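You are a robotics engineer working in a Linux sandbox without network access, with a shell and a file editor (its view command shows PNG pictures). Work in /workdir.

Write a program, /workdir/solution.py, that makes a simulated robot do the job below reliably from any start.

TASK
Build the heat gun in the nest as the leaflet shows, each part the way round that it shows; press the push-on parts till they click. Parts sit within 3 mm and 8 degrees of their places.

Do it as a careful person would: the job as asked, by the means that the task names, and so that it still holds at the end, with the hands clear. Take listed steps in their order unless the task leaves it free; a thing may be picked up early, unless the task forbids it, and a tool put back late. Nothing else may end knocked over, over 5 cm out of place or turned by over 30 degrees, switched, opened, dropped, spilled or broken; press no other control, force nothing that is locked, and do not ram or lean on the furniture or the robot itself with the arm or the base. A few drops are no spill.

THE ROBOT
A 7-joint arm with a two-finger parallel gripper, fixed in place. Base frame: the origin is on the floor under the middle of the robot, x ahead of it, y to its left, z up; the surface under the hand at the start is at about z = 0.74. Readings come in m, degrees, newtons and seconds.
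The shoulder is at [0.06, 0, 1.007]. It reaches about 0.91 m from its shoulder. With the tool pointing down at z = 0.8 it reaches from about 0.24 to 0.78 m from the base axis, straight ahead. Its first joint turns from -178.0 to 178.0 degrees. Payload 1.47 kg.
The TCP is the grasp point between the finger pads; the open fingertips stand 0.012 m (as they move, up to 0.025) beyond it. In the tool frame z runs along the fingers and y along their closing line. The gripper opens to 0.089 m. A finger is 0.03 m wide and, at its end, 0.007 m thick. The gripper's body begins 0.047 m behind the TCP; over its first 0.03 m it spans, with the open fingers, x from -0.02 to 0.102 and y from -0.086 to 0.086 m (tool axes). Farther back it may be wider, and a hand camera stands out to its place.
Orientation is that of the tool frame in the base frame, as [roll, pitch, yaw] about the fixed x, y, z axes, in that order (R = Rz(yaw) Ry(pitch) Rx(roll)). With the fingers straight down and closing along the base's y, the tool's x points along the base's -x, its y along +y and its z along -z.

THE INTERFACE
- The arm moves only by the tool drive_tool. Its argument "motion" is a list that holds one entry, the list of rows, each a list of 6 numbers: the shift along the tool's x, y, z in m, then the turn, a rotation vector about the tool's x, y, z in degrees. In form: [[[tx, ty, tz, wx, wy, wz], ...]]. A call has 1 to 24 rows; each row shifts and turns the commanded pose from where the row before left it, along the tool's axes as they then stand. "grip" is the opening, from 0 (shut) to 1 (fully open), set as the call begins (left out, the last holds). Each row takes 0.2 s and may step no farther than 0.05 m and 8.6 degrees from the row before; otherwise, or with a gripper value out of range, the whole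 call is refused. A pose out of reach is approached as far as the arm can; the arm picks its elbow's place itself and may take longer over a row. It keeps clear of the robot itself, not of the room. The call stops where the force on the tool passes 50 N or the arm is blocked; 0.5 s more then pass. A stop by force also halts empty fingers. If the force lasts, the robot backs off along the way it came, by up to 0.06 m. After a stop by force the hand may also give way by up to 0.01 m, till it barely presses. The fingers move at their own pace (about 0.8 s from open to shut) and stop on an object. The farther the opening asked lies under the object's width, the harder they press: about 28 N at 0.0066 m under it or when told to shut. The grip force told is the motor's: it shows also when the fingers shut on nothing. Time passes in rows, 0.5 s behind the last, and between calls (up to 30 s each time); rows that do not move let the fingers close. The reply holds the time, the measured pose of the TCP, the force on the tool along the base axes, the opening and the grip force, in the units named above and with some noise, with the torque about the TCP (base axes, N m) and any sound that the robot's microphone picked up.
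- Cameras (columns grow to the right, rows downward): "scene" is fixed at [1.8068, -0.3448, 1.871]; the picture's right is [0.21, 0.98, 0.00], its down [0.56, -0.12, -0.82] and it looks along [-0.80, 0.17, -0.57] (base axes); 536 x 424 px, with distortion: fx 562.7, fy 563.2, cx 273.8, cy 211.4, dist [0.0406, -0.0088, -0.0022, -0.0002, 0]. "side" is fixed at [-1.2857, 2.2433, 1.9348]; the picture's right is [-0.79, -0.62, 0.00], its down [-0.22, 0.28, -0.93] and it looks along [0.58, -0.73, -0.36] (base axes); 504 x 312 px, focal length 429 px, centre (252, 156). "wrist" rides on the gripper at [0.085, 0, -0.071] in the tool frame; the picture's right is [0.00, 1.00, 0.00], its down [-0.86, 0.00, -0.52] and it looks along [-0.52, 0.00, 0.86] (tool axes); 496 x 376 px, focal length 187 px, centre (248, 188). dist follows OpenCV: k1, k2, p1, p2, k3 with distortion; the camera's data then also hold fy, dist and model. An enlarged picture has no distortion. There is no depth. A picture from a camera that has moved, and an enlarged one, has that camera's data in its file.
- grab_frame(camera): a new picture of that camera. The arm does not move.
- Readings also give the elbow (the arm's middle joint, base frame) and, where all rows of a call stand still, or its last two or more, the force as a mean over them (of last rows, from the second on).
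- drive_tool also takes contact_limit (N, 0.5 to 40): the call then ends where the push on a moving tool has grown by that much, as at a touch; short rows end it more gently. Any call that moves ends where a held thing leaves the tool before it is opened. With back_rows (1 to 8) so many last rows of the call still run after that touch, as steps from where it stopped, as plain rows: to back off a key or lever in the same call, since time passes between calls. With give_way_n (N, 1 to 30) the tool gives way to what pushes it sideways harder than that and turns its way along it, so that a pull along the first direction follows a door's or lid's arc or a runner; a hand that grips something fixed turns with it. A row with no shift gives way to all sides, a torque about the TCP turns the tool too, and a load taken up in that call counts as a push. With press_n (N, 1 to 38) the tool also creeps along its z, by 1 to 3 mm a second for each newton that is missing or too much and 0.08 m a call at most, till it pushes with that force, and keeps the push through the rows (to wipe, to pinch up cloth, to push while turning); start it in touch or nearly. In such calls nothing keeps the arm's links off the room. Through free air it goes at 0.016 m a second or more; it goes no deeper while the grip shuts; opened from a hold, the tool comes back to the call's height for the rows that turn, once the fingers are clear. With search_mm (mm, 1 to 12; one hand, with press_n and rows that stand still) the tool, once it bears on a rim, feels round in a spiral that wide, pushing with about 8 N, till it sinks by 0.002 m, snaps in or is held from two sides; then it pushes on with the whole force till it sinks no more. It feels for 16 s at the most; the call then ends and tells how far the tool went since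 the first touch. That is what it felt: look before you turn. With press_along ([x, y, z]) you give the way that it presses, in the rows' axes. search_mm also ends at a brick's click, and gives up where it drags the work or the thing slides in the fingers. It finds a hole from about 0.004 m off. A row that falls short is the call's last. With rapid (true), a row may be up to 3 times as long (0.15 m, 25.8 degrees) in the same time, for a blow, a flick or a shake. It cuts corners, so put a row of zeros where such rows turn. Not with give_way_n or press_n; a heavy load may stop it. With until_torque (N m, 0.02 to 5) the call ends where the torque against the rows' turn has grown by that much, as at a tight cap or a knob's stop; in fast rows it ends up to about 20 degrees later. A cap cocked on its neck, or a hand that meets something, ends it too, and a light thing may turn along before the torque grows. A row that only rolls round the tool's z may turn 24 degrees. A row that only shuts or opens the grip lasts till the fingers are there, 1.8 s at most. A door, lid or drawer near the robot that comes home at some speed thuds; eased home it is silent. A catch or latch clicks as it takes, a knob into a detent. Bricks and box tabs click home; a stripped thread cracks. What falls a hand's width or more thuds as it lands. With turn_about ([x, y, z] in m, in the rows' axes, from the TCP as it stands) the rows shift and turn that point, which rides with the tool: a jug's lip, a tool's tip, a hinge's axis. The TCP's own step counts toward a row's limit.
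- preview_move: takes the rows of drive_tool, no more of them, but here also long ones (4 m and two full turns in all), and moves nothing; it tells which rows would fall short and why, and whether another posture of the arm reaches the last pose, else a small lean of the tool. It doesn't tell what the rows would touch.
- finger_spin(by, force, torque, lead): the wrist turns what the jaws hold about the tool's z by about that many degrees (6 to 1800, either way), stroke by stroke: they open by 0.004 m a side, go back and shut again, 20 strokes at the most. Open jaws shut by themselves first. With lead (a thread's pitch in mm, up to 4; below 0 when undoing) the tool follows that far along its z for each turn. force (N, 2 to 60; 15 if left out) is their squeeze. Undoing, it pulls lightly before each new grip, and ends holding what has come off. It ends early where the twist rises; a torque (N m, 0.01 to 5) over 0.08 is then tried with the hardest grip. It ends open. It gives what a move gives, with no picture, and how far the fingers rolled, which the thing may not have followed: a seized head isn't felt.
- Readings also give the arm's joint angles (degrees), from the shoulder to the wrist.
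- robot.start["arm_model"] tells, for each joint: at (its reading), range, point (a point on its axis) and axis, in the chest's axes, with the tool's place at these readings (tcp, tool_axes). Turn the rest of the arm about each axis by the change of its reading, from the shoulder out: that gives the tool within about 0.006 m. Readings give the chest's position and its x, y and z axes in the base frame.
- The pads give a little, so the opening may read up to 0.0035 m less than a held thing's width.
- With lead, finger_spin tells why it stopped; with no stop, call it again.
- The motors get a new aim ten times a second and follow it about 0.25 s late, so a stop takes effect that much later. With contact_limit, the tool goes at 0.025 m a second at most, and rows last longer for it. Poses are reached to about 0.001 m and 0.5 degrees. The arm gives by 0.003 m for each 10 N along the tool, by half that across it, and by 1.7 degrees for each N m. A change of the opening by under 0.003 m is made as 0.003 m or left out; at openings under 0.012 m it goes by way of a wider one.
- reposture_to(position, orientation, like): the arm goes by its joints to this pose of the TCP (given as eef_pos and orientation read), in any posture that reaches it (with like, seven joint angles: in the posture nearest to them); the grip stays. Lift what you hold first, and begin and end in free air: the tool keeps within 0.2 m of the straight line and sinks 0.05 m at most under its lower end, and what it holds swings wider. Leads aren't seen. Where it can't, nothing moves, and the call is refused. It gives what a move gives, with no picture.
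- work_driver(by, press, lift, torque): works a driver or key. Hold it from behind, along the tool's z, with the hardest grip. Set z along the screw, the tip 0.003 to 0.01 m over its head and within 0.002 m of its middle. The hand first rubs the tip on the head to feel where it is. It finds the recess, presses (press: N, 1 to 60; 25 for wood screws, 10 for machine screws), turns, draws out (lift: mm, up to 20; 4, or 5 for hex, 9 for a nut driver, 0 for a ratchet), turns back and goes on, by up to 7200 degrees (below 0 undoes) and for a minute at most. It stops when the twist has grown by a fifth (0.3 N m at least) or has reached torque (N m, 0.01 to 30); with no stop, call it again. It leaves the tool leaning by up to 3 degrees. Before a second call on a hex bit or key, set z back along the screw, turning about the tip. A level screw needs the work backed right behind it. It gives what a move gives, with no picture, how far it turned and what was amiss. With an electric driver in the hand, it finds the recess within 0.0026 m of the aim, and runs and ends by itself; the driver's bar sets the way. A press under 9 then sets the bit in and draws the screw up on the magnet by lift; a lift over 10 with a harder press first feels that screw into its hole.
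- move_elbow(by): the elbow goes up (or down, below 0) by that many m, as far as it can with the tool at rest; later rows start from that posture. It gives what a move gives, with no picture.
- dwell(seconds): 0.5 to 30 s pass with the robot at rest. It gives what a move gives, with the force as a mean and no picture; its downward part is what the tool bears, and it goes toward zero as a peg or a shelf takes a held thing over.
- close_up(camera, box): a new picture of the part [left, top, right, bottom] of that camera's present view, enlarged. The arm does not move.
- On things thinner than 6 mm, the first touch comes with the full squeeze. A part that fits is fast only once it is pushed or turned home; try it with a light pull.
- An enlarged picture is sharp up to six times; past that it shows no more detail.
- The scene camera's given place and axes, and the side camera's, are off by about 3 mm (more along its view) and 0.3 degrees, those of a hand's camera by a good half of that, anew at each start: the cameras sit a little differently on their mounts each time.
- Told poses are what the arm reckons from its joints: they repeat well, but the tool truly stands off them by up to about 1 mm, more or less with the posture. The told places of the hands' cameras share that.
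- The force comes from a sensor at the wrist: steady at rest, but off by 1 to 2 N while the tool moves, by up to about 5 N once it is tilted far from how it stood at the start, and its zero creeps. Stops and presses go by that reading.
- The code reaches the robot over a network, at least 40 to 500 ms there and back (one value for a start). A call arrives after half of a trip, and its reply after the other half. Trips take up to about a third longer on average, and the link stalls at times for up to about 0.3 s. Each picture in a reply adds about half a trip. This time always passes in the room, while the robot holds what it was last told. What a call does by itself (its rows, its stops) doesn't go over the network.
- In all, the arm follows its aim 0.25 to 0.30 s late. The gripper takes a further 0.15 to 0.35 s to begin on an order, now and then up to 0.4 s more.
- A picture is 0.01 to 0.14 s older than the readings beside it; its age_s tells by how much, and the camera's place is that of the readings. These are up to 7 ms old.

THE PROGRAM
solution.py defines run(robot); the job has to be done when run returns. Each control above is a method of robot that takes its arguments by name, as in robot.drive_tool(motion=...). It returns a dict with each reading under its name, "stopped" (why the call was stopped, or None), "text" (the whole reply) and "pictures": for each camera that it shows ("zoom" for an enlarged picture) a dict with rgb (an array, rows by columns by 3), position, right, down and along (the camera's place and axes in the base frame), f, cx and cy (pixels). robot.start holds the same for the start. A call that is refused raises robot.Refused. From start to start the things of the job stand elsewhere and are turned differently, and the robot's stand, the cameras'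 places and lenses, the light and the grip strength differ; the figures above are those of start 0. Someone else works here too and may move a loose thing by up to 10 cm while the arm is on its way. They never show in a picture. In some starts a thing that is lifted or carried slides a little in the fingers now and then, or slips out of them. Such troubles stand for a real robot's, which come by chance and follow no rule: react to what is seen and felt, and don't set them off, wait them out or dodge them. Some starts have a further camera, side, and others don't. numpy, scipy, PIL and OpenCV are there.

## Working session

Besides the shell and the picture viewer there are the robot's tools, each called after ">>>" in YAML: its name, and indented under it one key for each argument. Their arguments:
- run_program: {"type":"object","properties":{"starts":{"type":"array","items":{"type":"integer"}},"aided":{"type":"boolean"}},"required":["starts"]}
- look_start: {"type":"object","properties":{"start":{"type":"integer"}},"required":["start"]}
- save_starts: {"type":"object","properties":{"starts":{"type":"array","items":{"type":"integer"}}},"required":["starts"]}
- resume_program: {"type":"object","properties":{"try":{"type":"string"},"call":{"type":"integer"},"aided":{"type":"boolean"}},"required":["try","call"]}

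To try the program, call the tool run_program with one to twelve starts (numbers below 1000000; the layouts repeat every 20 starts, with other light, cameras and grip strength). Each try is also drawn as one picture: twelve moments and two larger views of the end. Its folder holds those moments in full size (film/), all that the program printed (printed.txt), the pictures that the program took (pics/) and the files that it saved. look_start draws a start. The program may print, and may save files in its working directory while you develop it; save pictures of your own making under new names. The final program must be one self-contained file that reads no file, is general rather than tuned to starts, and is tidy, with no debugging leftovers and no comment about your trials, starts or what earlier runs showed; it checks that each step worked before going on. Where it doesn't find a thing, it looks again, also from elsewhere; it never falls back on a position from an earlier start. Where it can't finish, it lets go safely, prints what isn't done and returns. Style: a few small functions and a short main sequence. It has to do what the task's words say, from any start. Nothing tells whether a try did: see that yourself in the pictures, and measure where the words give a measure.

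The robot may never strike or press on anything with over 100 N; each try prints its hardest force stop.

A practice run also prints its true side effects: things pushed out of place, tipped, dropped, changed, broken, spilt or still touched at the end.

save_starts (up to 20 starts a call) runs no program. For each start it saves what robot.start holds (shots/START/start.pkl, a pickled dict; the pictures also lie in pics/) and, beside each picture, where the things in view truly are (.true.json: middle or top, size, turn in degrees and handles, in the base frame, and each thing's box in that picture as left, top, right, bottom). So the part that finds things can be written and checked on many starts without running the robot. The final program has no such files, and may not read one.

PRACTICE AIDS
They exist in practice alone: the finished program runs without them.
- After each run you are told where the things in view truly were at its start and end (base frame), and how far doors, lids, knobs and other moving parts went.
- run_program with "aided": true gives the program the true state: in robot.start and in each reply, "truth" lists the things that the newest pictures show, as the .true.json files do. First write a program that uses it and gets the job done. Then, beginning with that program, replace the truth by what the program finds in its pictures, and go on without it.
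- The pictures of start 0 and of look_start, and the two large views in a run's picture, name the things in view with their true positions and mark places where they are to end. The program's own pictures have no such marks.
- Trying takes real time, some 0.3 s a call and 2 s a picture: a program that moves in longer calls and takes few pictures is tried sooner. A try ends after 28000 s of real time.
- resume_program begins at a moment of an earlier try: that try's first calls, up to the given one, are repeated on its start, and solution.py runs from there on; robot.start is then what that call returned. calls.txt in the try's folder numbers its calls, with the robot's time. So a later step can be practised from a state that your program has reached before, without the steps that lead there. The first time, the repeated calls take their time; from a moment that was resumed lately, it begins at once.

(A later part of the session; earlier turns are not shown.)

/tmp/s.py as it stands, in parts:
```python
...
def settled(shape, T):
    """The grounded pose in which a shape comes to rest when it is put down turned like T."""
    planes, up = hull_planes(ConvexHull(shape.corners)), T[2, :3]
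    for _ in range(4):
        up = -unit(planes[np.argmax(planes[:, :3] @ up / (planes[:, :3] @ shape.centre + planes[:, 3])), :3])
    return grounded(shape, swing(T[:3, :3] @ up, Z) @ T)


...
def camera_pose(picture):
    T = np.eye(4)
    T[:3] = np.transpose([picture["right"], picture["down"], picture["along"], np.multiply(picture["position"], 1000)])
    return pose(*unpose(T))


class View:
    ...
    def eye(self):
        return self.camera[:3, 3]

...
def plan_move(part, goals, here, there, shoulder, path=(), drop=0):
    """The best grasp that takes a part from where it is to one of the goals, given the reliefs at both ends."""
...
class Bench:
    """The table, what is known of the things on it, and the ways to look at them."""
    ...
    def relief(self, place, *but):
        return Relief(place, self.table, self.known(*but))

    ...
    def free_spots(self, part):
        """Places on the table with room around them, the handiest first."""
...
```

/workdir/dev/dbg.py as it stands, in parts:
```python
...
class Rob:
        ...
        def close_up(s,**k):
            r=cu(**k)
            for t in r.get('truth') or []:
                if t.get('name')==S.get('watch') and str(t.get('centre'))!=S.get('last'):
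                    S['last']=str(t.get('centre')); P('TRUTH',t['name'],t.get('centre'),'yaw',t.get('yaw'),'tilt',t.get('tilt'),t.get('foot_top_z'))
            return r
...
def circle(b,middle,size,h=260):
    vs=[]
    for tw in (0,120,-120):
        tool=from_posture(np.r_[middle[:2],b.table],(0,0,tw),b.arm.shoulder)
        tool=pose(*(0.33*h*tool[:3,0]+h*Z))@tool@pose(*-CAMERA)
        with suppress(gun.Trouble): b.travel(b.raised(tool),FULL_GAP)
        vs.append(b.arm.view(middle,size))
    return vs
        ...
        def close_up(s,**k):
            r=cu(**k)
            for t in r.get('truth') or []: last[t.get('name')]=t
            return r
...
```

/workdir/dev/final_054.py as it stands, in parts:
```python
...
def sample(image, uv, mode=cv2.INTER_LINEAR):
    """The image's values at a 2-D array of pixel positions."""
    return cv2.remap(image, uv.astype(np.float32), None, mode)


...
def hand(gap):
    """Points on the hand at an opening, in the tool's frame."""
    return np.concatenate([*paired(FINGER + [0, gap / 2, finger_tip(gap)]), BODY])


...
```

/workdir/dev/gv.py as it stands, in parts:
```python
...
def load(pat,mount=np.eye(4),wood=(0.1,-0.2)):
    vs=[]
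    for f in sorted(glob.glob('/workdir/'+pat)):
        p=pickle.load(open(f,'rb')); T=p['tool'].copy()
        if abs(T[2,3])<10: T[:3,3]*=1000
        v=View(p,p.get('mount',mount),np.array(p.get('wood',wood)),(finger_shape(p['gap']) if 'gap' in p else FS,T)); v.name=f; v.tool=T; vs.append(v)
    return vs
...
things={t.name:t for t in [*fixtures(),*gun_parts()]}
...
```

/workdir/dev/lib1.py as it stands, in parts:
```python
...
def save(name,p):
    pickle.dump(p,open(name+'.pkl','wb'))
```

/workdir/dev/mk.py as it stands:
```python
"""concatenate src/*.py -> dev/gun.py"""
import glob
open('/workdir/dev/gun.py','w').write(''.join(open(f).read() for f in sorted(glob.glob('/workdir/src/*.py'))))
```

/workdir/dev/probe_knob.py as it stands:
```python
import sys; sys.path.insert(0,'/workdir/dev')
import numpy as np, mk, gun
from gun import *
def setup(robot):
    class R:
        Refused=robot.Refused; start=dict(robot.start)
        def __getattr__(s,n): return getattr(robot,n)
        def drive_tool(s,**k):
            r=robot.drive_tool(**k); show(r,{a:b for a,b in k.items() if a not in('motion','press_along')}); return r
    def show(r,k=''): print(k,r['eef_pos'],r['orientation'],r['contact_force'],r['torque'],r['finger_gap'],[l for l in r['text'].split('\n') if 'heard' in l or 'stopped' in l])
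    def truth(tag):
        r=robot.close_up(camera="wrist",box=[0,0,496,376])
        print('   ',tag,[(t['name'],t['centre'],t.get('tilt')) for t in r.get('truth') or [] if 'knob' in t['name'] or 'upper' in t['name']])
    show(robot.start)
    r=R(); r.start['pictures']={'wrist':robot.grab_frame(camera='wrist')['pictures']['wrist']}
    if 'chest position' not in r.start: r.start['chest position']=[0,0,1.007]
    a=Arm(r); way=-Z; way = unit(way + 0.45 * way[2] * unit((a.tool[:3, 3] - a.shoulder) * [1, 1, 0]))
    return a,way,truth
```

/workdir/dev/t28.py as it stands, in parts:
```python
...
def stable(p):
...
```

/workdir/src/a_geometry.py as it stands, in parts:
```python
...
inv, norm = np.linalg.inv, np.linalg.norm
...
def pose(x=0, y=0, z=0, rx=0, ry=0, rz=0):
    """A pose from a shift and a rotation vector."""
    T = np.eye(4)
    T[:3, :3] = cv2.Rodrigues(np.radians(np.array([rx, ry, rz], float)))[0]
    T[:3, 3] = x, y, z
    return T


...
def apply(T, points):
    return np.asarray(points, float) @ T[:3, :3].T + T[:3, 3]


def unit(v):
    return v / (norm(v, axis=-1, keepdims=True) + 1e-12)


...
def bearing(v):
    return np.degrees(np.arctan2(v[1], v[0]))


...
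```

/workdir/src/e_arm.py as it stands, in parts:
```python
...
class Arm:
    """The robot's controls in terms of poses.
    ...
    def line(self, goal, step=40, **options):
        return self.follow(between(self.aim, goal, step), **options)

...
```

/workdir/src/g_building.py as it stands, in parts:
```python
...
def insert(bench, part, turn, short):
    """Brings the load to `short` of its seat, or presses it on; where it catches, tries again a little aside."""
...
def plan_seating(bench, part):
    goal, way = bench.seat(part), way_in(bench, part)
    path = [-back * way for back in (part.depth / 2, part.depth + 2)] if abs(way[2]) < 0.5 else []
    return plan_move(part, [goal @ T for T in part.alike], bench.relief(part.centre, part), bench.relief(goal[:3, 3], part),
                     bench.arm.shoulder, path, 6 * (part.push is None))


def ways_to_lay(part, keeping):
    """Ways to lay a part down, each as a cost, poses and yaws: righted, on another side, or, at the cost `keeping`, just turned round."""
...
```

```bash
cd /workdir && cat > dev/t38.py <<'E'
"""turning chains in real layouts"""
from gv import *
import sys,gun,pickle
from t28 import stable
def bench_from(cp):
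    st=pickle.load(open('/workdir/runs/'+cp,'rb'))
    class A: shoulder=st['arm']['shoulder']; load=None
    b=Bench(A()); b.table,b.top=st['table'],st['top']
    for n,(T,s,*c) in st['things'].items(): b.things[n].pose,b.things[n].seated,b.things[n].clicked=T,s,bool(c and c[0])
    return b
if __name__=='__main__':
    b=bench_from('046_start82/cp_air_grille.pkl'); p=b.things['trigger']; p.origin=p.pose
    for r,n in stable(p):
        if n<8: continue
        p.pose=pose(474,66,b.table,rz=37)@pose(*-apply(r,p.shape.centre)[:2])@r
        m=plan_seating(b,p); print(f'up{r[2,:3].round(2)} {n/4:.0f}% seat merit {m.merit:.1f} w{m.width}')
        if m.merit>1: continue
        here=b.relief(p.centre,p); sh=b.arm.shoulder
        for spot in islice(b.free_spots(p),1):
            there,swept=b.relief(spot,p),bearing(spot-sh)-bearing(p.centre-sh)
            for cost,poses,yaws in ways_to_lay(p,24):
                mv=plan_move(p,[pose(*spot,rz=swept+y)@T for T in poses for y in yaws],here,there,sh)
                print('   ',spot.round(),f'cost {cost:.1f}',len(poses),poses and settled(p.shape,poses[0])[2,:3].round(1),f'merit {mv.merit:.1f} w{mv.width}',flush=True)
E
cd dev && time python t38.py
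```

```text
up[-0.98 -0.17  0.  ] 29% seat merit -inf wNone
    [470.  90. 740.] cost 3.0 1 [-0. -0.  1.] merit -7.3 w30.2
    [470.  90. 740.] cost 4.0 4 [-0. -0.  1.] merit -2.6 w30.2
    [470.  90. 740.] cost 4.7 4 [-0. -0.  1.] merit 0.8 w30.2
    [470.  90. 740.] cost 5.3 3 [-0. -0.  1.] merit -inf wNone
    [470.  90. 740.] cost 15.0 1 [-0. -1. -0.] merit 8.4 w23
    [470.  90. 740.] cost 15.0 1 [0.9 0.4 0. ] merit -inf wNone
    [470.  90. 740.] cost 15.0 1 [0.1 1.  0. ] merit -inf wNone
    [470.  90. 740.] cost 16.0 3 [-0. -1.  0.] merit 10.5 w23
    [470.  90. 740.] cost 16.0 4 [ 0.9  0.4 -0. ] merit -inf wNone
    [470.  90. 740.] cost 16.0 3 [ 0.1  1.  -0. ] merit -inf wNone
    [470.  90. 740.] cost 16.7 2 [-0. -1.  0.] merit -inf wNone
    [470.  90. 740.] cost 16.7 4 [ 0.9  0.4 -0. ] merit -inf wNone
    [470.  90. 740.] cost 16.7 3 [ 0.1  1.  -0. ] merit -inf wNone
    [470.  90. 740.] cost 17.3 0 [] merit -inf wNone
    [470.  90. 740.] cost 17.3 4 [ 0.9  0.4 -0. ] merit -inf wNone
    [470.  90. 740.] cost 17.3 0 [] merit -inf wNone
    [470.  90. 740.] cost 24.0 1 [-1.  -0.2 -0. ] merit 14.3 w23
up[-0. -0.  1.] 17% seat merit 10.7 w30.2
up[-0. -0. -1.] 17% seat merit -inf wNone
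    [470.  90. 740.] cost 3.0 1 [-0. -0.  1.] merit -inf wNone
    [470.  90. 740.] cost 4.0 4 [-0. -0.  1.] merit -inf wNone
    [470.  90. 740.] cost 4.7 4 [-0. -0.  1.] merit -inf wNone
    [470.  90. 740.] cost 5.0 1 [-0. -1. -0.] merit -inf wNone
    [470.  90. 740.] cost 5.0 1 [0.9 0.4 0. ] merit -inf wNone
    [470.  90. 740.] cost 5.0 1 [-1.  -0.2 -0. ] merit -3.5 w30.2
    [470.  90. 740.] cost 5.0 1 [0.1 1.  0. ] merit -inf wNone
    [470.  90. 740.] cost 5.3 3 [-0. -0.  1.] merit -inf wNone
    [470.  90. 740.] cost 6.0 3 [-0. -1.  0.] merit -0.4 w22.7
    [470.  90. 740.] cost 6.0 4 [ 0.9  0.4 -0. ] merit 6.7 w30.2
    [470.  90. 740.] cost 6.0 4 [-1.  -0.2  0. ] merit 3.8 w30.2
    [470.  90. 740.] cost 6.0 3 [ 0.1  1.  -0. ] merit -inf wNone
    [470.  90. 740.] cost 6.7 2 [-0. -1.  0.] merit 3.4 w22.7
    [470.  90. 740.] cost 6.7 4 [ 0.9  0.4 -0. ] merit 8.7 w30.2
    [470.  90. 740.] cost 6.7 4 [-1.  -0.2  0. ] merit 8.7 w30.2
    [470.  90. 740.] cost 6.7 3 [ 0.1  1.  -0. ] merit -inf wNone
    [470.  90. 740.] cost 7.3 0 [] merit -inf wNone
    [470.  90. 740.] cost 7.3 4 [ 0.9  0.4 -0. ] merit 7.5 w30.2
    [470.  90. 740.] cost 7.3 4 [-1.  -0.2  0. ] merit 9.4 w30.2
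    [470.  90. 740.] cost 7.3 0 [] merit -inf wNone
    [470.  90. 740.] cost 24.0 1 [-0. -0. -1.] merit 14.0 w30.2
up[ 0.9   0.44 -0.  ] 16% seat merit -inf wNone
    [470.  90. 740.] cost 3.0 1 [-0. -0.  1.] merit -inf wNone
    [470.  90. 740.] cost 4.0 4 [-0. -0.  1.] merit -inf wNone
    [470.  90. 740.] cost 4.7 4 [-0. -0.  1.] merit -inf wNone
    [470.  90. 740.] cost 5.3 3 [-0. -0.  1.] merit -inf wNone
    [470.  90. 740.] cost 15.0 1 [-0. -1. -0.] merit -inf wNone
    [470.  90. 740.] cost 15.0 1 [-1.  -0.2 -0. ] merit -inf wNone
    [470.  90. 740.] cost 15.0 1 [0.1 1.  0. ] merit 10.0 w23
    [470.  90. 740.] cost 16.0 3 [-0. -1.  0.] merit -inf wNone
    [470.  90. 740.] cost 16.0 4 [-1.  -0.2  0. ] merit -inf wNone
    [470.  90. 740.] cost 16.0 3 [ 0.1  1.  -0. ] merit 7.9 w23
    [470.  90. 740.] cost 16.7 2 [-0. -1.  0.] merit -inf wNone
    [470.  90. 740.] cost 16.7 4 [-1.  -0.2  0. ] merit -inf wNone
    [470.  90. 740.] cost 16.7 3 [ 0.1  1.  -0. ] merit -inf wNone
    [470.  90. 740.] cost 17.3 0 [] merit -inf wNone
    [470.  90. 740.] cost 17.3 4 [-1.  -0.2  0. ] merit -inf wNone
    [470.  90. 740.] cost 17.3 0 [] merit -inf wNone
    [470.  90. 740.] cost 24.0 1 [0.9 0.4 0. ] merit 13.7 w23
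up[0.06 1.   0.  ] 9% seat merit -5.8 w22.7
    [470.  90. 740.] cost 3.0 1 [-0. -0.  1.] merit -2.7 w22.7
    [470.  90. 740.] cost 4.0 4 [-0. -0.  1.] merit -1.0 w22.7
    [470.  90. 740.] cost 4.7 4 [-0. -0.  1.] merit -0.7 w22.7
    [470.  90. 740.] cost 5.3 3 [-0. -0.  1.] merit -0.1 w22.7
    [470.  90. 740.] cost 15.0 1 [-0. -1. -0.] merit -inf wNone
    [470.  90. 740.] cost 15.0 1 [0.9 0.4 0. ] merit 10.7 w23
    [470.  90. 740.] cost 15.0 1 [-1.  -0.2 -0. ] merit -inf wNone
    [470.  90. 740.] cost 16.0 3 [-0. -1.  0.] merit -inf wNone
    [470.  90. 740.] cost 16.0 4 [ 0.9  0.4 -0. ] merit 11.8 w23
    [470.  90. 740.] cost 16.0 4 [-1.  -0.2  0. ] merit -inf wNone
    [470.  90. 740.] cost 16.7 2 [-0. -1.  0.] merit -inf wNone
    [470.  90. 740.] cost 16.7 4 [ 0.9  0.4 -0. ] merit 12.5 w23
    [470.  90. 740.] cost 16.7 4 [-1.  -0.2  0. ] merit -inf wNone
    [470.  90. 740.] cost 17.3 0 [] merit -inf wNone
    [470.  90. 740.] cost 17.3 4 [ 0.9  0.4 -0. ] merit 13.1 w23
    [470.  90. 740.] cost 17.3 4 [-1.  -0.2  0. ] merit 9.5 w23
    [470.  90. 740.] cost 24.0 1 [0.1 1.  0. ] merit 13.7 w23
up[-0. -1.  0.] 7% seat merit -inf wNone
    [470.  90. 740.] cost 3.0 1 [-0. -0.  1.] merit -inf wNone
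    [470.  90. 740.] cost 4.0 4 [-0. -0.  1.] merit -inf wNone
    [470.  90. 740.] cost 4.7 4 [-0. -0.  1.] merit -inf wNone
    [470.  90. 740.] cost 5.3 3 [-0. -0.  1.] merit -inf wNone
    [470.  90. 740.] cost 15.0 1 [0.9 0.4 0. ] merit -inf wNone
    [470.  90. 740.] cost 15.0 1 [-1.  -0.2 -0. ] merit -inf wNone
    [470.  90. 740.] cost 15.0 1 [0.1 1.  0. ] merit -inf wNone
    [470.  90. 740.] cost 16.0 4 [ 0.9  0.4 -0. ] merit 8.2 w23
    [470.  90. 740.] cost 16.0 4 [-1.  -0.2  0. ] merit 9.9 w23
    [470.  90. 740.] cost 16.0 3 [ 0.1  1.  -0. ] merit -inf wNone
    [470.  90. 740.] cost 16.7 4 [ 0.9  0.4 -0. ] merit 8.9 w23
    [470.  90. 740.] cost 16.7 4 [-1.  -0.2  0. ] merit 10.5 w23
    [470.  90. 740.] cost 16.7 3 [ 0.1  1.  -0. ] merit -inf wNone
    [470.  90. 740.] cost 17.3 4 [ 0.9  0.4 -0. ] merit 9.6 w23
    [470.  90. 740.] cost 17.3 4 [-1.  -0.2  0. ] merit 11.2 w23
    [470.  90. 740.] cost 17.3 0 [] merit -inf wNone
    [470.  90. 740.] cost 24.0 1 [-0. -1. -0.] merit 14.4 w23
up[ 0.18 -0.98  0.  ] 5% seat merit -inf wNone
    [470.  90. 740.] cost 3.0 1 [-0. -0.  1.] merit -inf wNone
    [470.  90. 740.] cost 4.0 4 [-0. -0.  1.] merit -inf wNone
    [470.  90. 740.] cost 4.7 4 [-0. -0.  1.] merit -inf wNone
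    [470.  90. 740.] cost 5.3 3 [-0. -0.  1.] merit 0.1 w22.7
    [470.  90. 740.] cost 15.0 1 [0.9 0.4 0. ] merit -inf wNone
    [470.  90. 740.] cost 15.0 1 [-1.  -0.2 -0. ] merit -inf wNone
    [470.  90. 740.] cost 15.0 1 [0.1 1.  0. ] merit -inf wNone
    [470.  90. 740.] cost 16.0 4 [ 0.9  0.4 -0. ] merit 8.9 w23
    [470.  90. 740.] cost 16.0 4 [-1.  -0.2  0. ] merit 8.2 w23
    [470.  90. 740.] cost 16.0 3 [ 0.1  1.  -0. ] merit -inf wNone
    [470.  90. 740.] cost 16.7 4 [ 0.9  0.4 -0. ] merit 9.5 w23
    [470.  90. 740.] cost 16.7 4 [-1.  -0.2  0. ] merit 9.9 w23
    [470.  90. 740.] cost 16.7 3 [ 0.1  1.  -0. ] merit -inf wNone
    [470.  90. 740.] cost 17.3 4 [ 0.9  0.4 -0. ] merit 10.2 w23
    [470.  90. 740.] cost 17.3 4 [-1.  -0.2  0. ] merit 10.6 w23
    [470.  90. 740.] cost 17.3 0 [] merit -inf wNone
    [470.  90. 740.] cost 24.0 1 [ 0.2 -1.   0. ] merit 14.3 w23
real	0m42.022s
user	0m42.362s
sys	0m2.192s
```

```bash
cd /workdir && cat > dev/sheet2.py <<'E'
"""contact sheet of a single-file run: RUN first last [every]"""
import sys,glob,os
from PIL import Image, ImageDraw
run,a,b=sys.argv[1],int(sys.argv[2]),int(sys.argv[3]); ev=int(sys.argv[4]) if len(sys.argv)>4 else 1
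fs=sorted((int(os.path.basename(f).split('_')[0]),f) for f in glob.glob(f'/workdir/runs/{run}/pics/*_zoom.png'))
fs=[x for x in fs if a<=x[0]<=b][::ev]; C=9; W,H=210,160
out=Image.new('RGB',(W*C,H*((len(fs)+C-1)//C)))
for i,(n,f) in enumerate(fs):
    im=Image.open(f).resize((W,H)); ImageDraw.Draw(im).text((3,3),str(n),fill=(255,255,0)); out.paste(im,((i%C)*W,(i//C)*H))
out.save('/workdir/v/a.png'); print(len(fs))
E
python dev/sheet2.py 054_start95 255 520 2
```

```text
45
```

View /workdir/v/a.png

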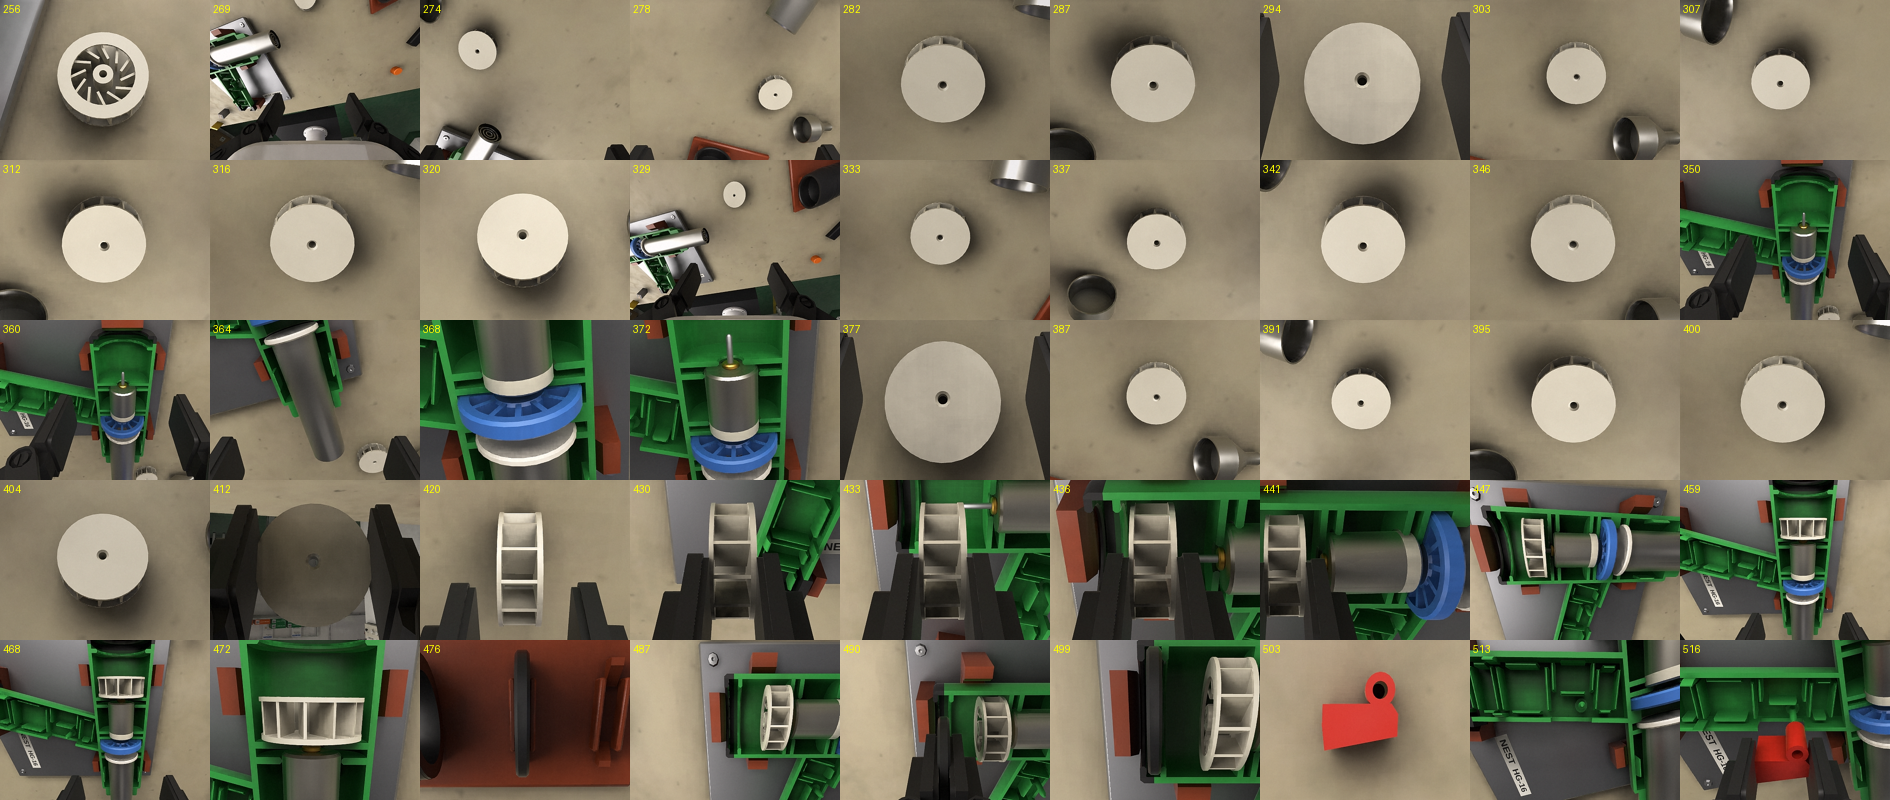

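```bash
cd /workdir && sed -n 225,300p runs/054_start95/calls.txt | awk '{printf "%s:%.1f%s ",$1,$2,substr($4,1,1)}'; echo; ls runs/054_start95/pics | grep png | awk -F_ '$1>=250 && $1<=330{printf "%s ",$1}'; python - <<'E'
import json,numpy as np
for n in (292,294,320,322,375,377,404,406):
    try:
        d=json.load(open(f'/workdir/runs/054_start95/pics/{n}_zoom.json')); print(n,d['position'],d['along'],d['right'])
    except Exception as e: print(n,'-')
E
cat > solution.py <<'E'
def run(robot):
    print(robot.start['text'][:1500])
E
```

```text
225:806.2d 226:807.5d 227:808.8d 228:810.8d 229:812.6d 230:818.5d 231:822.7d 232:824.0d 233:825.2d 234:829.4d 235:829.6c 236:835.2d 237:835.5c 238:839.8d 239:840.2c 240:844.5d 241:844.8c 242:849.1d 243:849.4c 244:873.4d 245:873.6c 246:877.9d 247:878.1c 248:882.4d 249:882.7c 250:887.0d 251:887.2c 252:922.4d 253:924.5r 254:959.0d 255:959.3c 256:961.9d 257:962.1c 258:964.4d 259:965.7d 260:967.8d 261:969.1d 262:970.4d 263:975.4d 264:975.7c 265:981.3d 266:981.6c 267:985.9d 268:986.1c 269:990.4d 270:990.6c 271:994.9d 272:995.1c 273:1012.9d 274:1013.1c 275:1017.5d 276:1017.8c 277:1022.2d 278:1022.5c 279:1026.9d 280:1027.2c 281:1061.3d 282:1061.6c 283:1064.2d 284:1064.4c 285:1066.3d 286:1068.4d 287:1069.7d 288:1071.1d 289:1076.1d 290:1076.3c 291:1082.0d 292:1082.2c 293:1086.6d 294:1086.8c 295:1091.1d 296:1091.3c 297:1095.6d 298:1095.9c 299:1127.5d 300:1128.0c 
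250 252 256 258 269 271 274 276 278 280 282 284 287 292 294 301 303 305 307 309 312 314 316 318 320 322 329 292 [0.5386, -0.197, 0.9766] [0.1106, 0.3087, -0.9447] [0.9417, -0.3364, 0.0003]
294 [0.5638, -0.1267, 0.904] [0.1064, 0.3092, -0.945] [0.9426, -0.3337, -0.0031]
320 [0.5411, -0.1987, 0.9781] [0.1004, 0.3087, -0.9459] [0.9519, -0.3064, 0.0011]
322 [0.5636, -0.1268, 0.9043] [0.1005, 0.3083, -0.946] [0.952, -0.306, 0.0015]
375 [0.5425, -0.1978, 0.9782] [0.0906, 0.3034, -0.9486] [0.9544, -0.2986, -0.0042]
377 [0.5646, -0.1259, 0.9042] [0.097, 0.3024, -0.9483] [0.9542, -0.2993, 0.0021]
404 [0.5366, -0.1963, 0.9778] [0.1165, 0.3013, -0.9464] [0.9295, -0.3689, -0.003]
406 [0.5642, -0.1264, 0.9038] [0.1195, 0.3001, -0.9463] [0.9259, -0.3777, -0.0028]
```

>>> resume_program:
  try: "runs/054_start95"
  call: 259
  aided: true

```text
start 95: the program ran to its end; ended at 966 s after 0 calls; force stops 0; side effects: none; picture: runs/055_start95/film.png
truly, at the start (base frame, m): lower housing half middle [0.37, -0.13, 0.758], turned -93.0 degrees; air grille middle [0.555, -0.334, 0.774], turned 12.0 degrees; vane ring middle [0.563, -0.377, 0.774], turned 9.0 degrees; heater cartridge middle [0.616, -0.305, 0.772], turned 5.0 degrees; fan motor middle [0.343, -0.266, 0.767], turned -7.0 degrees; ceramic cutout middle [0.599, 0.228, 0.754], turned 179.0 degrees; trigger switch middle [0.33, 0.31, 0.754], turned -125.0 degrees; speed board middle [0.475, 0.606, 0.754], turned 124.0 degrees; block capacitor middle [0.27, 0.413, 0.754], turned -151.0 degrees; mains inlet middle [0.377, 0.391, 0.755], turned 164.0 degrees; trigger middle [0.421, 0.518, 0.751], turned -115.0 degrees; fan wheel middle [0.611, 0.082, 0.748], turned 76.0 degrees; upper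 housing half middle [0.595, 0.421, 0.759], turned 86.0 degrees; heat shield middle [0.542, -0.268, 0.778], turned -79.0 degrees; spot nozzle middle [0.651, -0.136, 0.755], turned 109.0 degrees; grip pad middle [0.435, -0.367, 0.745], turned -111.0 degrees
truly, at the end (base frame, m): lower housing half middle [0.444, 0.102, 0.783], turned -92.0 degrees; vane ring middle [0.515, 0.096, 0.793], turned 178.0 degrees; heater cartridge middle [0.512, 0.018, 0.794], turned -1.0 degrees; fan motor middle [0.515, 0.132, 0.794], turned 178.0 degrees; ceramic cutout middle [0.599, 0.228, 0.754], turned 179.0 degrees; trigger switch middle [0.33, 0.31, 0.754], turned -125.0 degrees; speed board middle [0.475, 0.606, 0.754], turned 124.0 degrees; block capacitor middle [0.27, 0.413, 0.754], turned -151.0 degrees; mains inlet middle [0.377, 0.391, 0.755], turned 164.0 degrees; trigger middle [0.421, 0.518, 0.751], turned -115.0 degrees; fan wheel middle [0.566, -0.12, 0.748], turned -169.0 degrees; upper housing half middle [0.595, 0.421, 0.759], turned 86.0 degrees; heat shield middle [0.542, -0.268, 0.778], turned -91.0 degrees; spot nozzle middle [0.651, -0.136, 0.755], turned 109.0 degrees; grip pad middle [0.435, -0.367, 0.745], turned -111.0 degrees; heat knob middle [0.343, -0.327, 0.747], turned -42.0 degrees
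time: 965.7
eef_pos: [0.5642, -0.1267, 0.7821]
orientation: [179.6, -49.8, 71.3]
contact_force: [0.2, 0.1, 0.0]
torque: [-0.04, 0.04, 0.04]
finger_gap: 0.0569
grasp_force: 0.1
joint angles: [-27.2, 35.9, -5.3, 107.3, 57.7, 67.4, -141.6]
elbow: [0.2479, -0.102, 1.2139]
joints allow a turn about the tool's z of: [320.0, -100.0]
chest position: [0.0002, 0.0002, 1.007]
chest axes: [[1.0, 0.0, 0.0], [0.0, 1.0, 0.0], [0.0, 0.0, 1.0]]
```

```bash
cd /workdir && cat > solution.py <<'E'
import sys; sys.path.insert(0,'/workdir/dev')
from probe_knob import *
def run(robot):
    a,way,truth=setup(robot); top=a.tool
    a.line(pose(z=-17)@top,3,contact_limit=6)
    a.line(top,3)
    for z in 3,6,9,12,14,16,17,18,19:
        a.line(pose(z=-z)@top,3)
        if norm(a.force)>8: break
    robot.close_up(camera='wrist',box=[0,0,496,376])
E
```

```text
(no output)
```

>>> resume_program:
  try: "runs/054_start95"
  call: 259

```text
start 95: the program ran to its end; ended at 975 s after 12 calls; force stops 0; side effects: hg shield is still touched; picture: runs/056_start95/film.png
truly, at the start (base frame, m): lower housing half middle [0.37, -0.13, 0.758], turned -93.0 degrees; air grille middle [0.555, -0.334, 0.774], turned 12.0 degrees; vane ring middle [0.563, -0.377, 0.774], turned 9.0 degrees; heater cartridge middle [0.616, -0.305, 0.772], turned 5.0 degrees; fan motor middle [0.343, -0.266, 0.767], turned -7.0 degrees; ceramic cutout middle [0.599, 0.228, 0.754], turned 179.0 degrees; trigger switch middle [0.33, 0.31, 0.754], turned -125.0 degrees; speed board middle [0.475, 0.606, 0.754], turned 124.0 degrees; block capacitor middle [0.27, 0.413, 0.754], turned -151.0 degrees; mains inlet middle [0.377, 0.391, 0.755], turned 164.0 degrees; trigger middle [0.421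, 0.518, 0.751], turned -115.0 degrees; fan wheel middle [0.611, 0.082, 0.748], turned 76.0 degrees; upper housing half middle [0.595, 0.421, 0.759], turned 86.0 degrees; heat shield middle [0.542, -0.268, 0.778], turned -79.0 degrees; spot nozzle middle [0.651, -0.136, 0.755], turned 109.0 degrees; grip pad middle [0.435, -0.367, 0.745], turned -111.0 degrees
truly, at the end (base frame, m): lower housing half middle [0.444, 0.102, 0.783], turned -92.0 degrees; vane ring middle [0.515, 0.096, 0.793], turned 178.0 degrees; heater cartridge middle [0.512, 0.018, 0.794], turned -1.0 degrees; fan motor middle [0.515, 0.132, 0.794], turned 178.0 degrees; ceramic cutout middle [0.599, 0.228, 0.754], turned 179.0 degrees; trigger switch middle [0.33, 0.31, 0.754], turned -125.0 degrees; speed board middle [0.475, 0.606, 0.754], turned 124.0 degrees; block capacitor middle [0.27, 0.413, 0.754], turned -151.0 degrees; mains inlet middle [0.377, 0.391, 0.755], turned 164.0 degrees; trigger middle [0.421, 0.518, 0.751], turned -115.0 degrees; fan wheel middle [0.566, -0.12, 0.748], turned -169.0 degrees; upper housing half middle [0.595, 0.421, 0.759], turned 86.0 degrees; heat shield middle [0.543, -0.27, 0.778], turned -138.0 degrees; spot nozzle middle [0.651, -0.136, 0.755], turned 109.0 degrees; grip pad middle [0.435, -0.367, 0.745], turned -111.0 degrees; heat knob middle [0.343, -0.327, 0.747], turned -42.0 degrees
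 [0.5642, -0.1267, 0.7821] [179.6, -49.8, 71.3] [0.2, 0.1, 0.0] [-0.04, 0.04, 0.04] 0.0569 []
{'contact_limit': 6} [0.5657, -0.1271, 0.7728] [179.5, -49.1, 71.3] [0.1, 0.8, 2.3] [-0.31, 0.06, 0.04] 0.0569 ["stopped in row 6: the force on the tool changed by as much as was asked; the commanded pose now lies on the row's line, as far along as the tool got"]
{} [0.5633, -0.1266, 0.782] [179.7, -50.4, 71.6] [0.3, -0.1, 0.2] [-0.03, 0.06, 0.04] 0.0569 []
{} [0.5631, -0.1265, 0.7789] [179.7, -50.4, 71.7] [0.3, 0.5, 0.1] [-0.08, 0.06, 0.04] 0.0569 []
{} [0.5632, -0.1254, 0.7759] [179.7, -50.4, 71.2] [-0.1, 0.3, 0.0] [-0.02, 0.02, 0.02] 0.0569 []
{} [0.5644, -0.1267, 0.7728] [179.5, -49.7, 71.3] [0.5, 0.4, 1.0] [-0.15, 0.06, 0.07] 0.0569 []
{} [0.5647, -0.1271, 0.7714] [179.2, -49.1, 71.4] [-0.3, 0.5, 4.0] [-0.51, 0.13, -0.02] 0.0569 []
{} [0.5644, -0.1262, 0.7702] [179.1, -48.9, 71.5] [-0.1, 0.7, 4.3] [-0.56, 0.13, 0.0] 0.0569 []
{} [0.5649, -0.1269, 0.7689] [179.0, -48.7, 71.5] [-0.9, 1.6, 6.4] [-0.86, 0.16, -0.12] 0.0569 []
{} [0.5651, -0.1268, 0.7684] [178.9, -48.5, 71.5] [-1.1, 1.6, 6.6] [-0.87, 0.15, -0.14] 0.0569 []
{} [0.5652, -0.1273, 0.7677] [178.7, -48.2, 71.6] [-1.3, 1.9, 7.9] [-1.05, 0.18, -0.18] 0.0569 []
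```

```bash
cd /workdir; python - <<'E'
import glob,json,numpy as np
for f in sorted(glob.glob('/workdir/shots/*/pics/000_s*.json'),key=lambda f:int(f.split('/')[3])):
    if 'true' in f: continue
    d=json.load(open(f)); p=np.array(d['position']); dist=np.linalg.norm(p-[.45,0,1.0]); print(f.split('/')[3],f.split('_')[-1][:4],p.round(1),round(d['f']/dist),end=' | ')
E
```

```text
0 scen [ 1.8 -0.3  1.9] 341 | 0 side [-1.3  2.2  1.9] 144 | 1 scen [-4.9 -8.2  2.2] 40 | 1 side [-0.4  1.7  2. ] 204 | 2 scen [-0.6  1.8  2.2] 235 | 2 side [-5.2 -2.7  2.2] 67 | 3 scen [-5.5 -8.6  1.9] 53 | 3 side [-0.1  1.5  1.7] 250 | 4 scen [-5.4 -7.6  1.9] 43 | 4 side [0.3 1.3 1.8] 283 | 5 scen [0.4 0.5 1.4] 315 | 6 scen [ 0.  -0.6  1.4] 309 | 7 scen [1.  1.1 2.1] 341 | 7 side [-1.   1.8  2. ] 173 | 8 scen [-1.3  2.2  2.3] 184 | 8 side [ 2.  -0.2  2.3] 210 | 9 scen [-5.4 -7.7  1.8] 45 | 9 side [ 1.6 -0.2  2. ] 281 | 10 scen [-5.4 -8.6  1.9] 54 | 10 side [0.1 1.5 1.7] 253 | 11 scen [ 0.  -0.6  1.4] 272 | 12 scen [-0.7  1.8  2.1] 234 | 12 side [ 2.4 -0.7  2.2] 115 | 13 scen [0.5 1.1 2.1] 363 | 13 side [-1.2  2.2  2.2] 142 | 14 scen [-4.9 -8.3  2.3] 42 | 14 side [-0.1  1.7  2.2] 199 | 15 scen [0.  1.5 1.9] 318 | 15 side [ 2.3 -1.6  2.3] 66 | 16 scen [0.  0.6 1.3] 333 | 17 scen [0.  0.5 1.3] 307 | 18 scen [ 2.  -0.9  2.3] 98 | 18 side [-0.7  2.1  2.2] 162 | 19 scen [1.6 0.1 2.3] 318 | 19 side [-1.7  2.   2.3] 132 | 
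```

```bash
cd /workdir && cat > solution.py <<'E'
import sys,pickle; sys.path.insert(0,'/workdir/dev')
from probe_knob import *
def run(robot):
    sc=robot.start['pictures']['scene']; C=camera_pose(sc); out=[]
    a=Arm(robot); place=np.array([620,100,1020.])
    z=C[:3,1]; view=unit(place-130*z-C[:3,3]); z=unit(z-(z@view)*view)
    for roll in 0,45,90,135:
        R=np.eye(4); R[:3,:3]=np.c_[-view,np.cross(z,-view),z]; T=pose(*place)@R@pose(rz=roll)
        try: a.reply=robot.reposture_to(position=(T[:3,3]/1000).tolist(),orientation=Rotation.from_matrix(T[:3,:3]).as_euler('xyz',degrees=True).tolist())
        except robot.Refused as e: print(roll,e); continue
        q=apply(inv(C),apply(a.tool,[0,0,-150])); u=sc['f']*q[:2]/q[2]+[sc['cx'],sc['cy']]
        p=robot.close_up(camera='scene',box=[float(u[0]-84),float(u[1]-66),float(u[0]+84),float(u[1]+66)])['pictures']['zoom']
        out.append((roll,a.tool,a.gap,p))
    pickle.dump(out,open('hand.pkl','wb'))
E
```

```text
(no output)
```

>>> run_program:
  starts: [0]
  aided: true

```text
start 0: the program ran to its end; ended at 13 s after 8 calls; force stops 0; side effects: none; picture: runs/057_start0/film.png
truly, at the start (base frame, m): lower housing half middle [0.522, -0.114, 0.758], turned 105.0 degrees; air grille middle [0.54, -0.386, 0.774], turned 5.0 degrees; vane ring middle [0.543, -0.43, 0.774], turned 2.0 degrees; heater cartridge middle [0.605, -0.365, 0.772], turned -2.0 degrees; fan motor middle [0.318, -0.278, 0.767], turned 133.0 degrees; ceramic cutout middle [0.484, 0.225, 0.754], turned 78.0 degrees; trigger switch middle [0.374, 0.495, 0.754], turned -2.0 degrees; speed board middle [0.299, 0.216, 0.754], turned 143.0 degrees; block capacitor middle [0.276, 0.432, 0.754], turned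 -7.0 degrees; mains inlet middle [0.441, 0.203, 0.755], turned 95.0 degrees; trigger middle [0.284, 0.05, 0.751], turned 57.0 degrees; fan wheel middle [0.318, -0.189, 0.748], turned -149.0 degrees; upper housing half middle [0.538, 0.389, 0.759], turned 109.0 degrees; heat shield middle [0.536, -0.319, 0.778], turned -86.0 degrees; spot nozzle middle [0.446, -0.515, 0.755], turned -49.0 degrees; grip pad middle [0.399, -0.367, 0.745], turned -49.0 degrees
truly, at the end (base frame, m): lower housing half middle [0.522, -0.114, 0.758], turned 105.0 degrees; air grille middle [0.54, -0.386, 0.774], turned 5.0 degrees; vane ring middle [0.543, -0.43, 0.774], turned 2.0 degrees; heater cartridge middle [0.605, -0.365, 0.772], turned -2.0 degrees; fan motor middle [0.318, -0.278, 0.767], turned 133.0 degrees; ceramic cutout middle [0.484, 0.225, 0.754], turned 78.0 degrees; trigger switch middle [0.374, 0.495, 0.754], turned -2.0 degrees; speed board middle [0.299, 0.216, 0.754], turned 143.0 degrees; block capacitor middle [0.276, 0.432, 0.754], turned -7.0 degrees; mains inlet middle [0.441, 0.203, 0.755], turned 95.0 degrees; trigger middle [0.284, 0.05, 0.751], turned 57.0 degrees; fan wheel middle [0.318, -0.189, 0.748], turned -149.0 degrees; upper housing half middle [0.538, 0.389, 0.759], turned 109.0 degrees; heat shield middle [0.536, -0.319, 0.778], turned -86.0 degrees; spot nozzle middle [0.446, -0.515, 0.755], turned -49.0 degrees; grip pad middle [0.399, -0.367, 0.745], turned -49.0 degrees
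```

```bash
cd /workdir && cp dev/final_054.py solution.py && cat > dev/t39.py <<'E'
"""hand model over scene pictures, rectified into the tool's frame"""
from gv import *
import pickle
tiles=[]
for roll,T,gap,p in pickle.load(open('/workdir/runs/057_start0/hand.pkl','rb')):
    C=camera_pose(p); F=T@pose(rz=-roll)   # plane y-z of F faces the camera
    ys,zs=np.meshgrid(np.arange(-140,140,.6),np.arange(-340,40,.6))
    q=apply(inv(C)@F,np.stack([0*ys,ys,zs],-1)); uv=p['f']*q[...,:2]/q[...,2:]+[p['cx']-.5,p['cy']-.5]
    im=np.ascontiguousarray(sample(p['rgb'],uv)[...,::-1]); im=cv2.convertScaleAbs(im,alpha=1.3)
    eye=apply(inv(F),C[:3,3]); P=apply(inv(F)@T,hand(gap)); P=eye+(P-eye)*(eye[0]/(eye[0]-P[:,:1]))
    for y in range(-120,121,20): cv2.line(im,(int((y+140)/.6),0),(int((y+140)/.6),8),(0,255,255),1); cv2.putText(im,str(y),(int((y+140)/.6)-12,20),0,.33,(0,255,255))
    for z in range(-320,21,20): cv2.putText(im,str(z),(0,int((z+340)/.6)+3),0,.35,(0,255,255))
    for _,y,z in P: cv2.circle(im,(int((y+140)/.6),int((z+340)/.6)),1,(255,0,255),-1)
    tiles.append(im)
cv2.imwrite('/workdir/v/a.png',np.hstack(tiles))
E
cd dev && python t39.py
```

```text
(no output)
```

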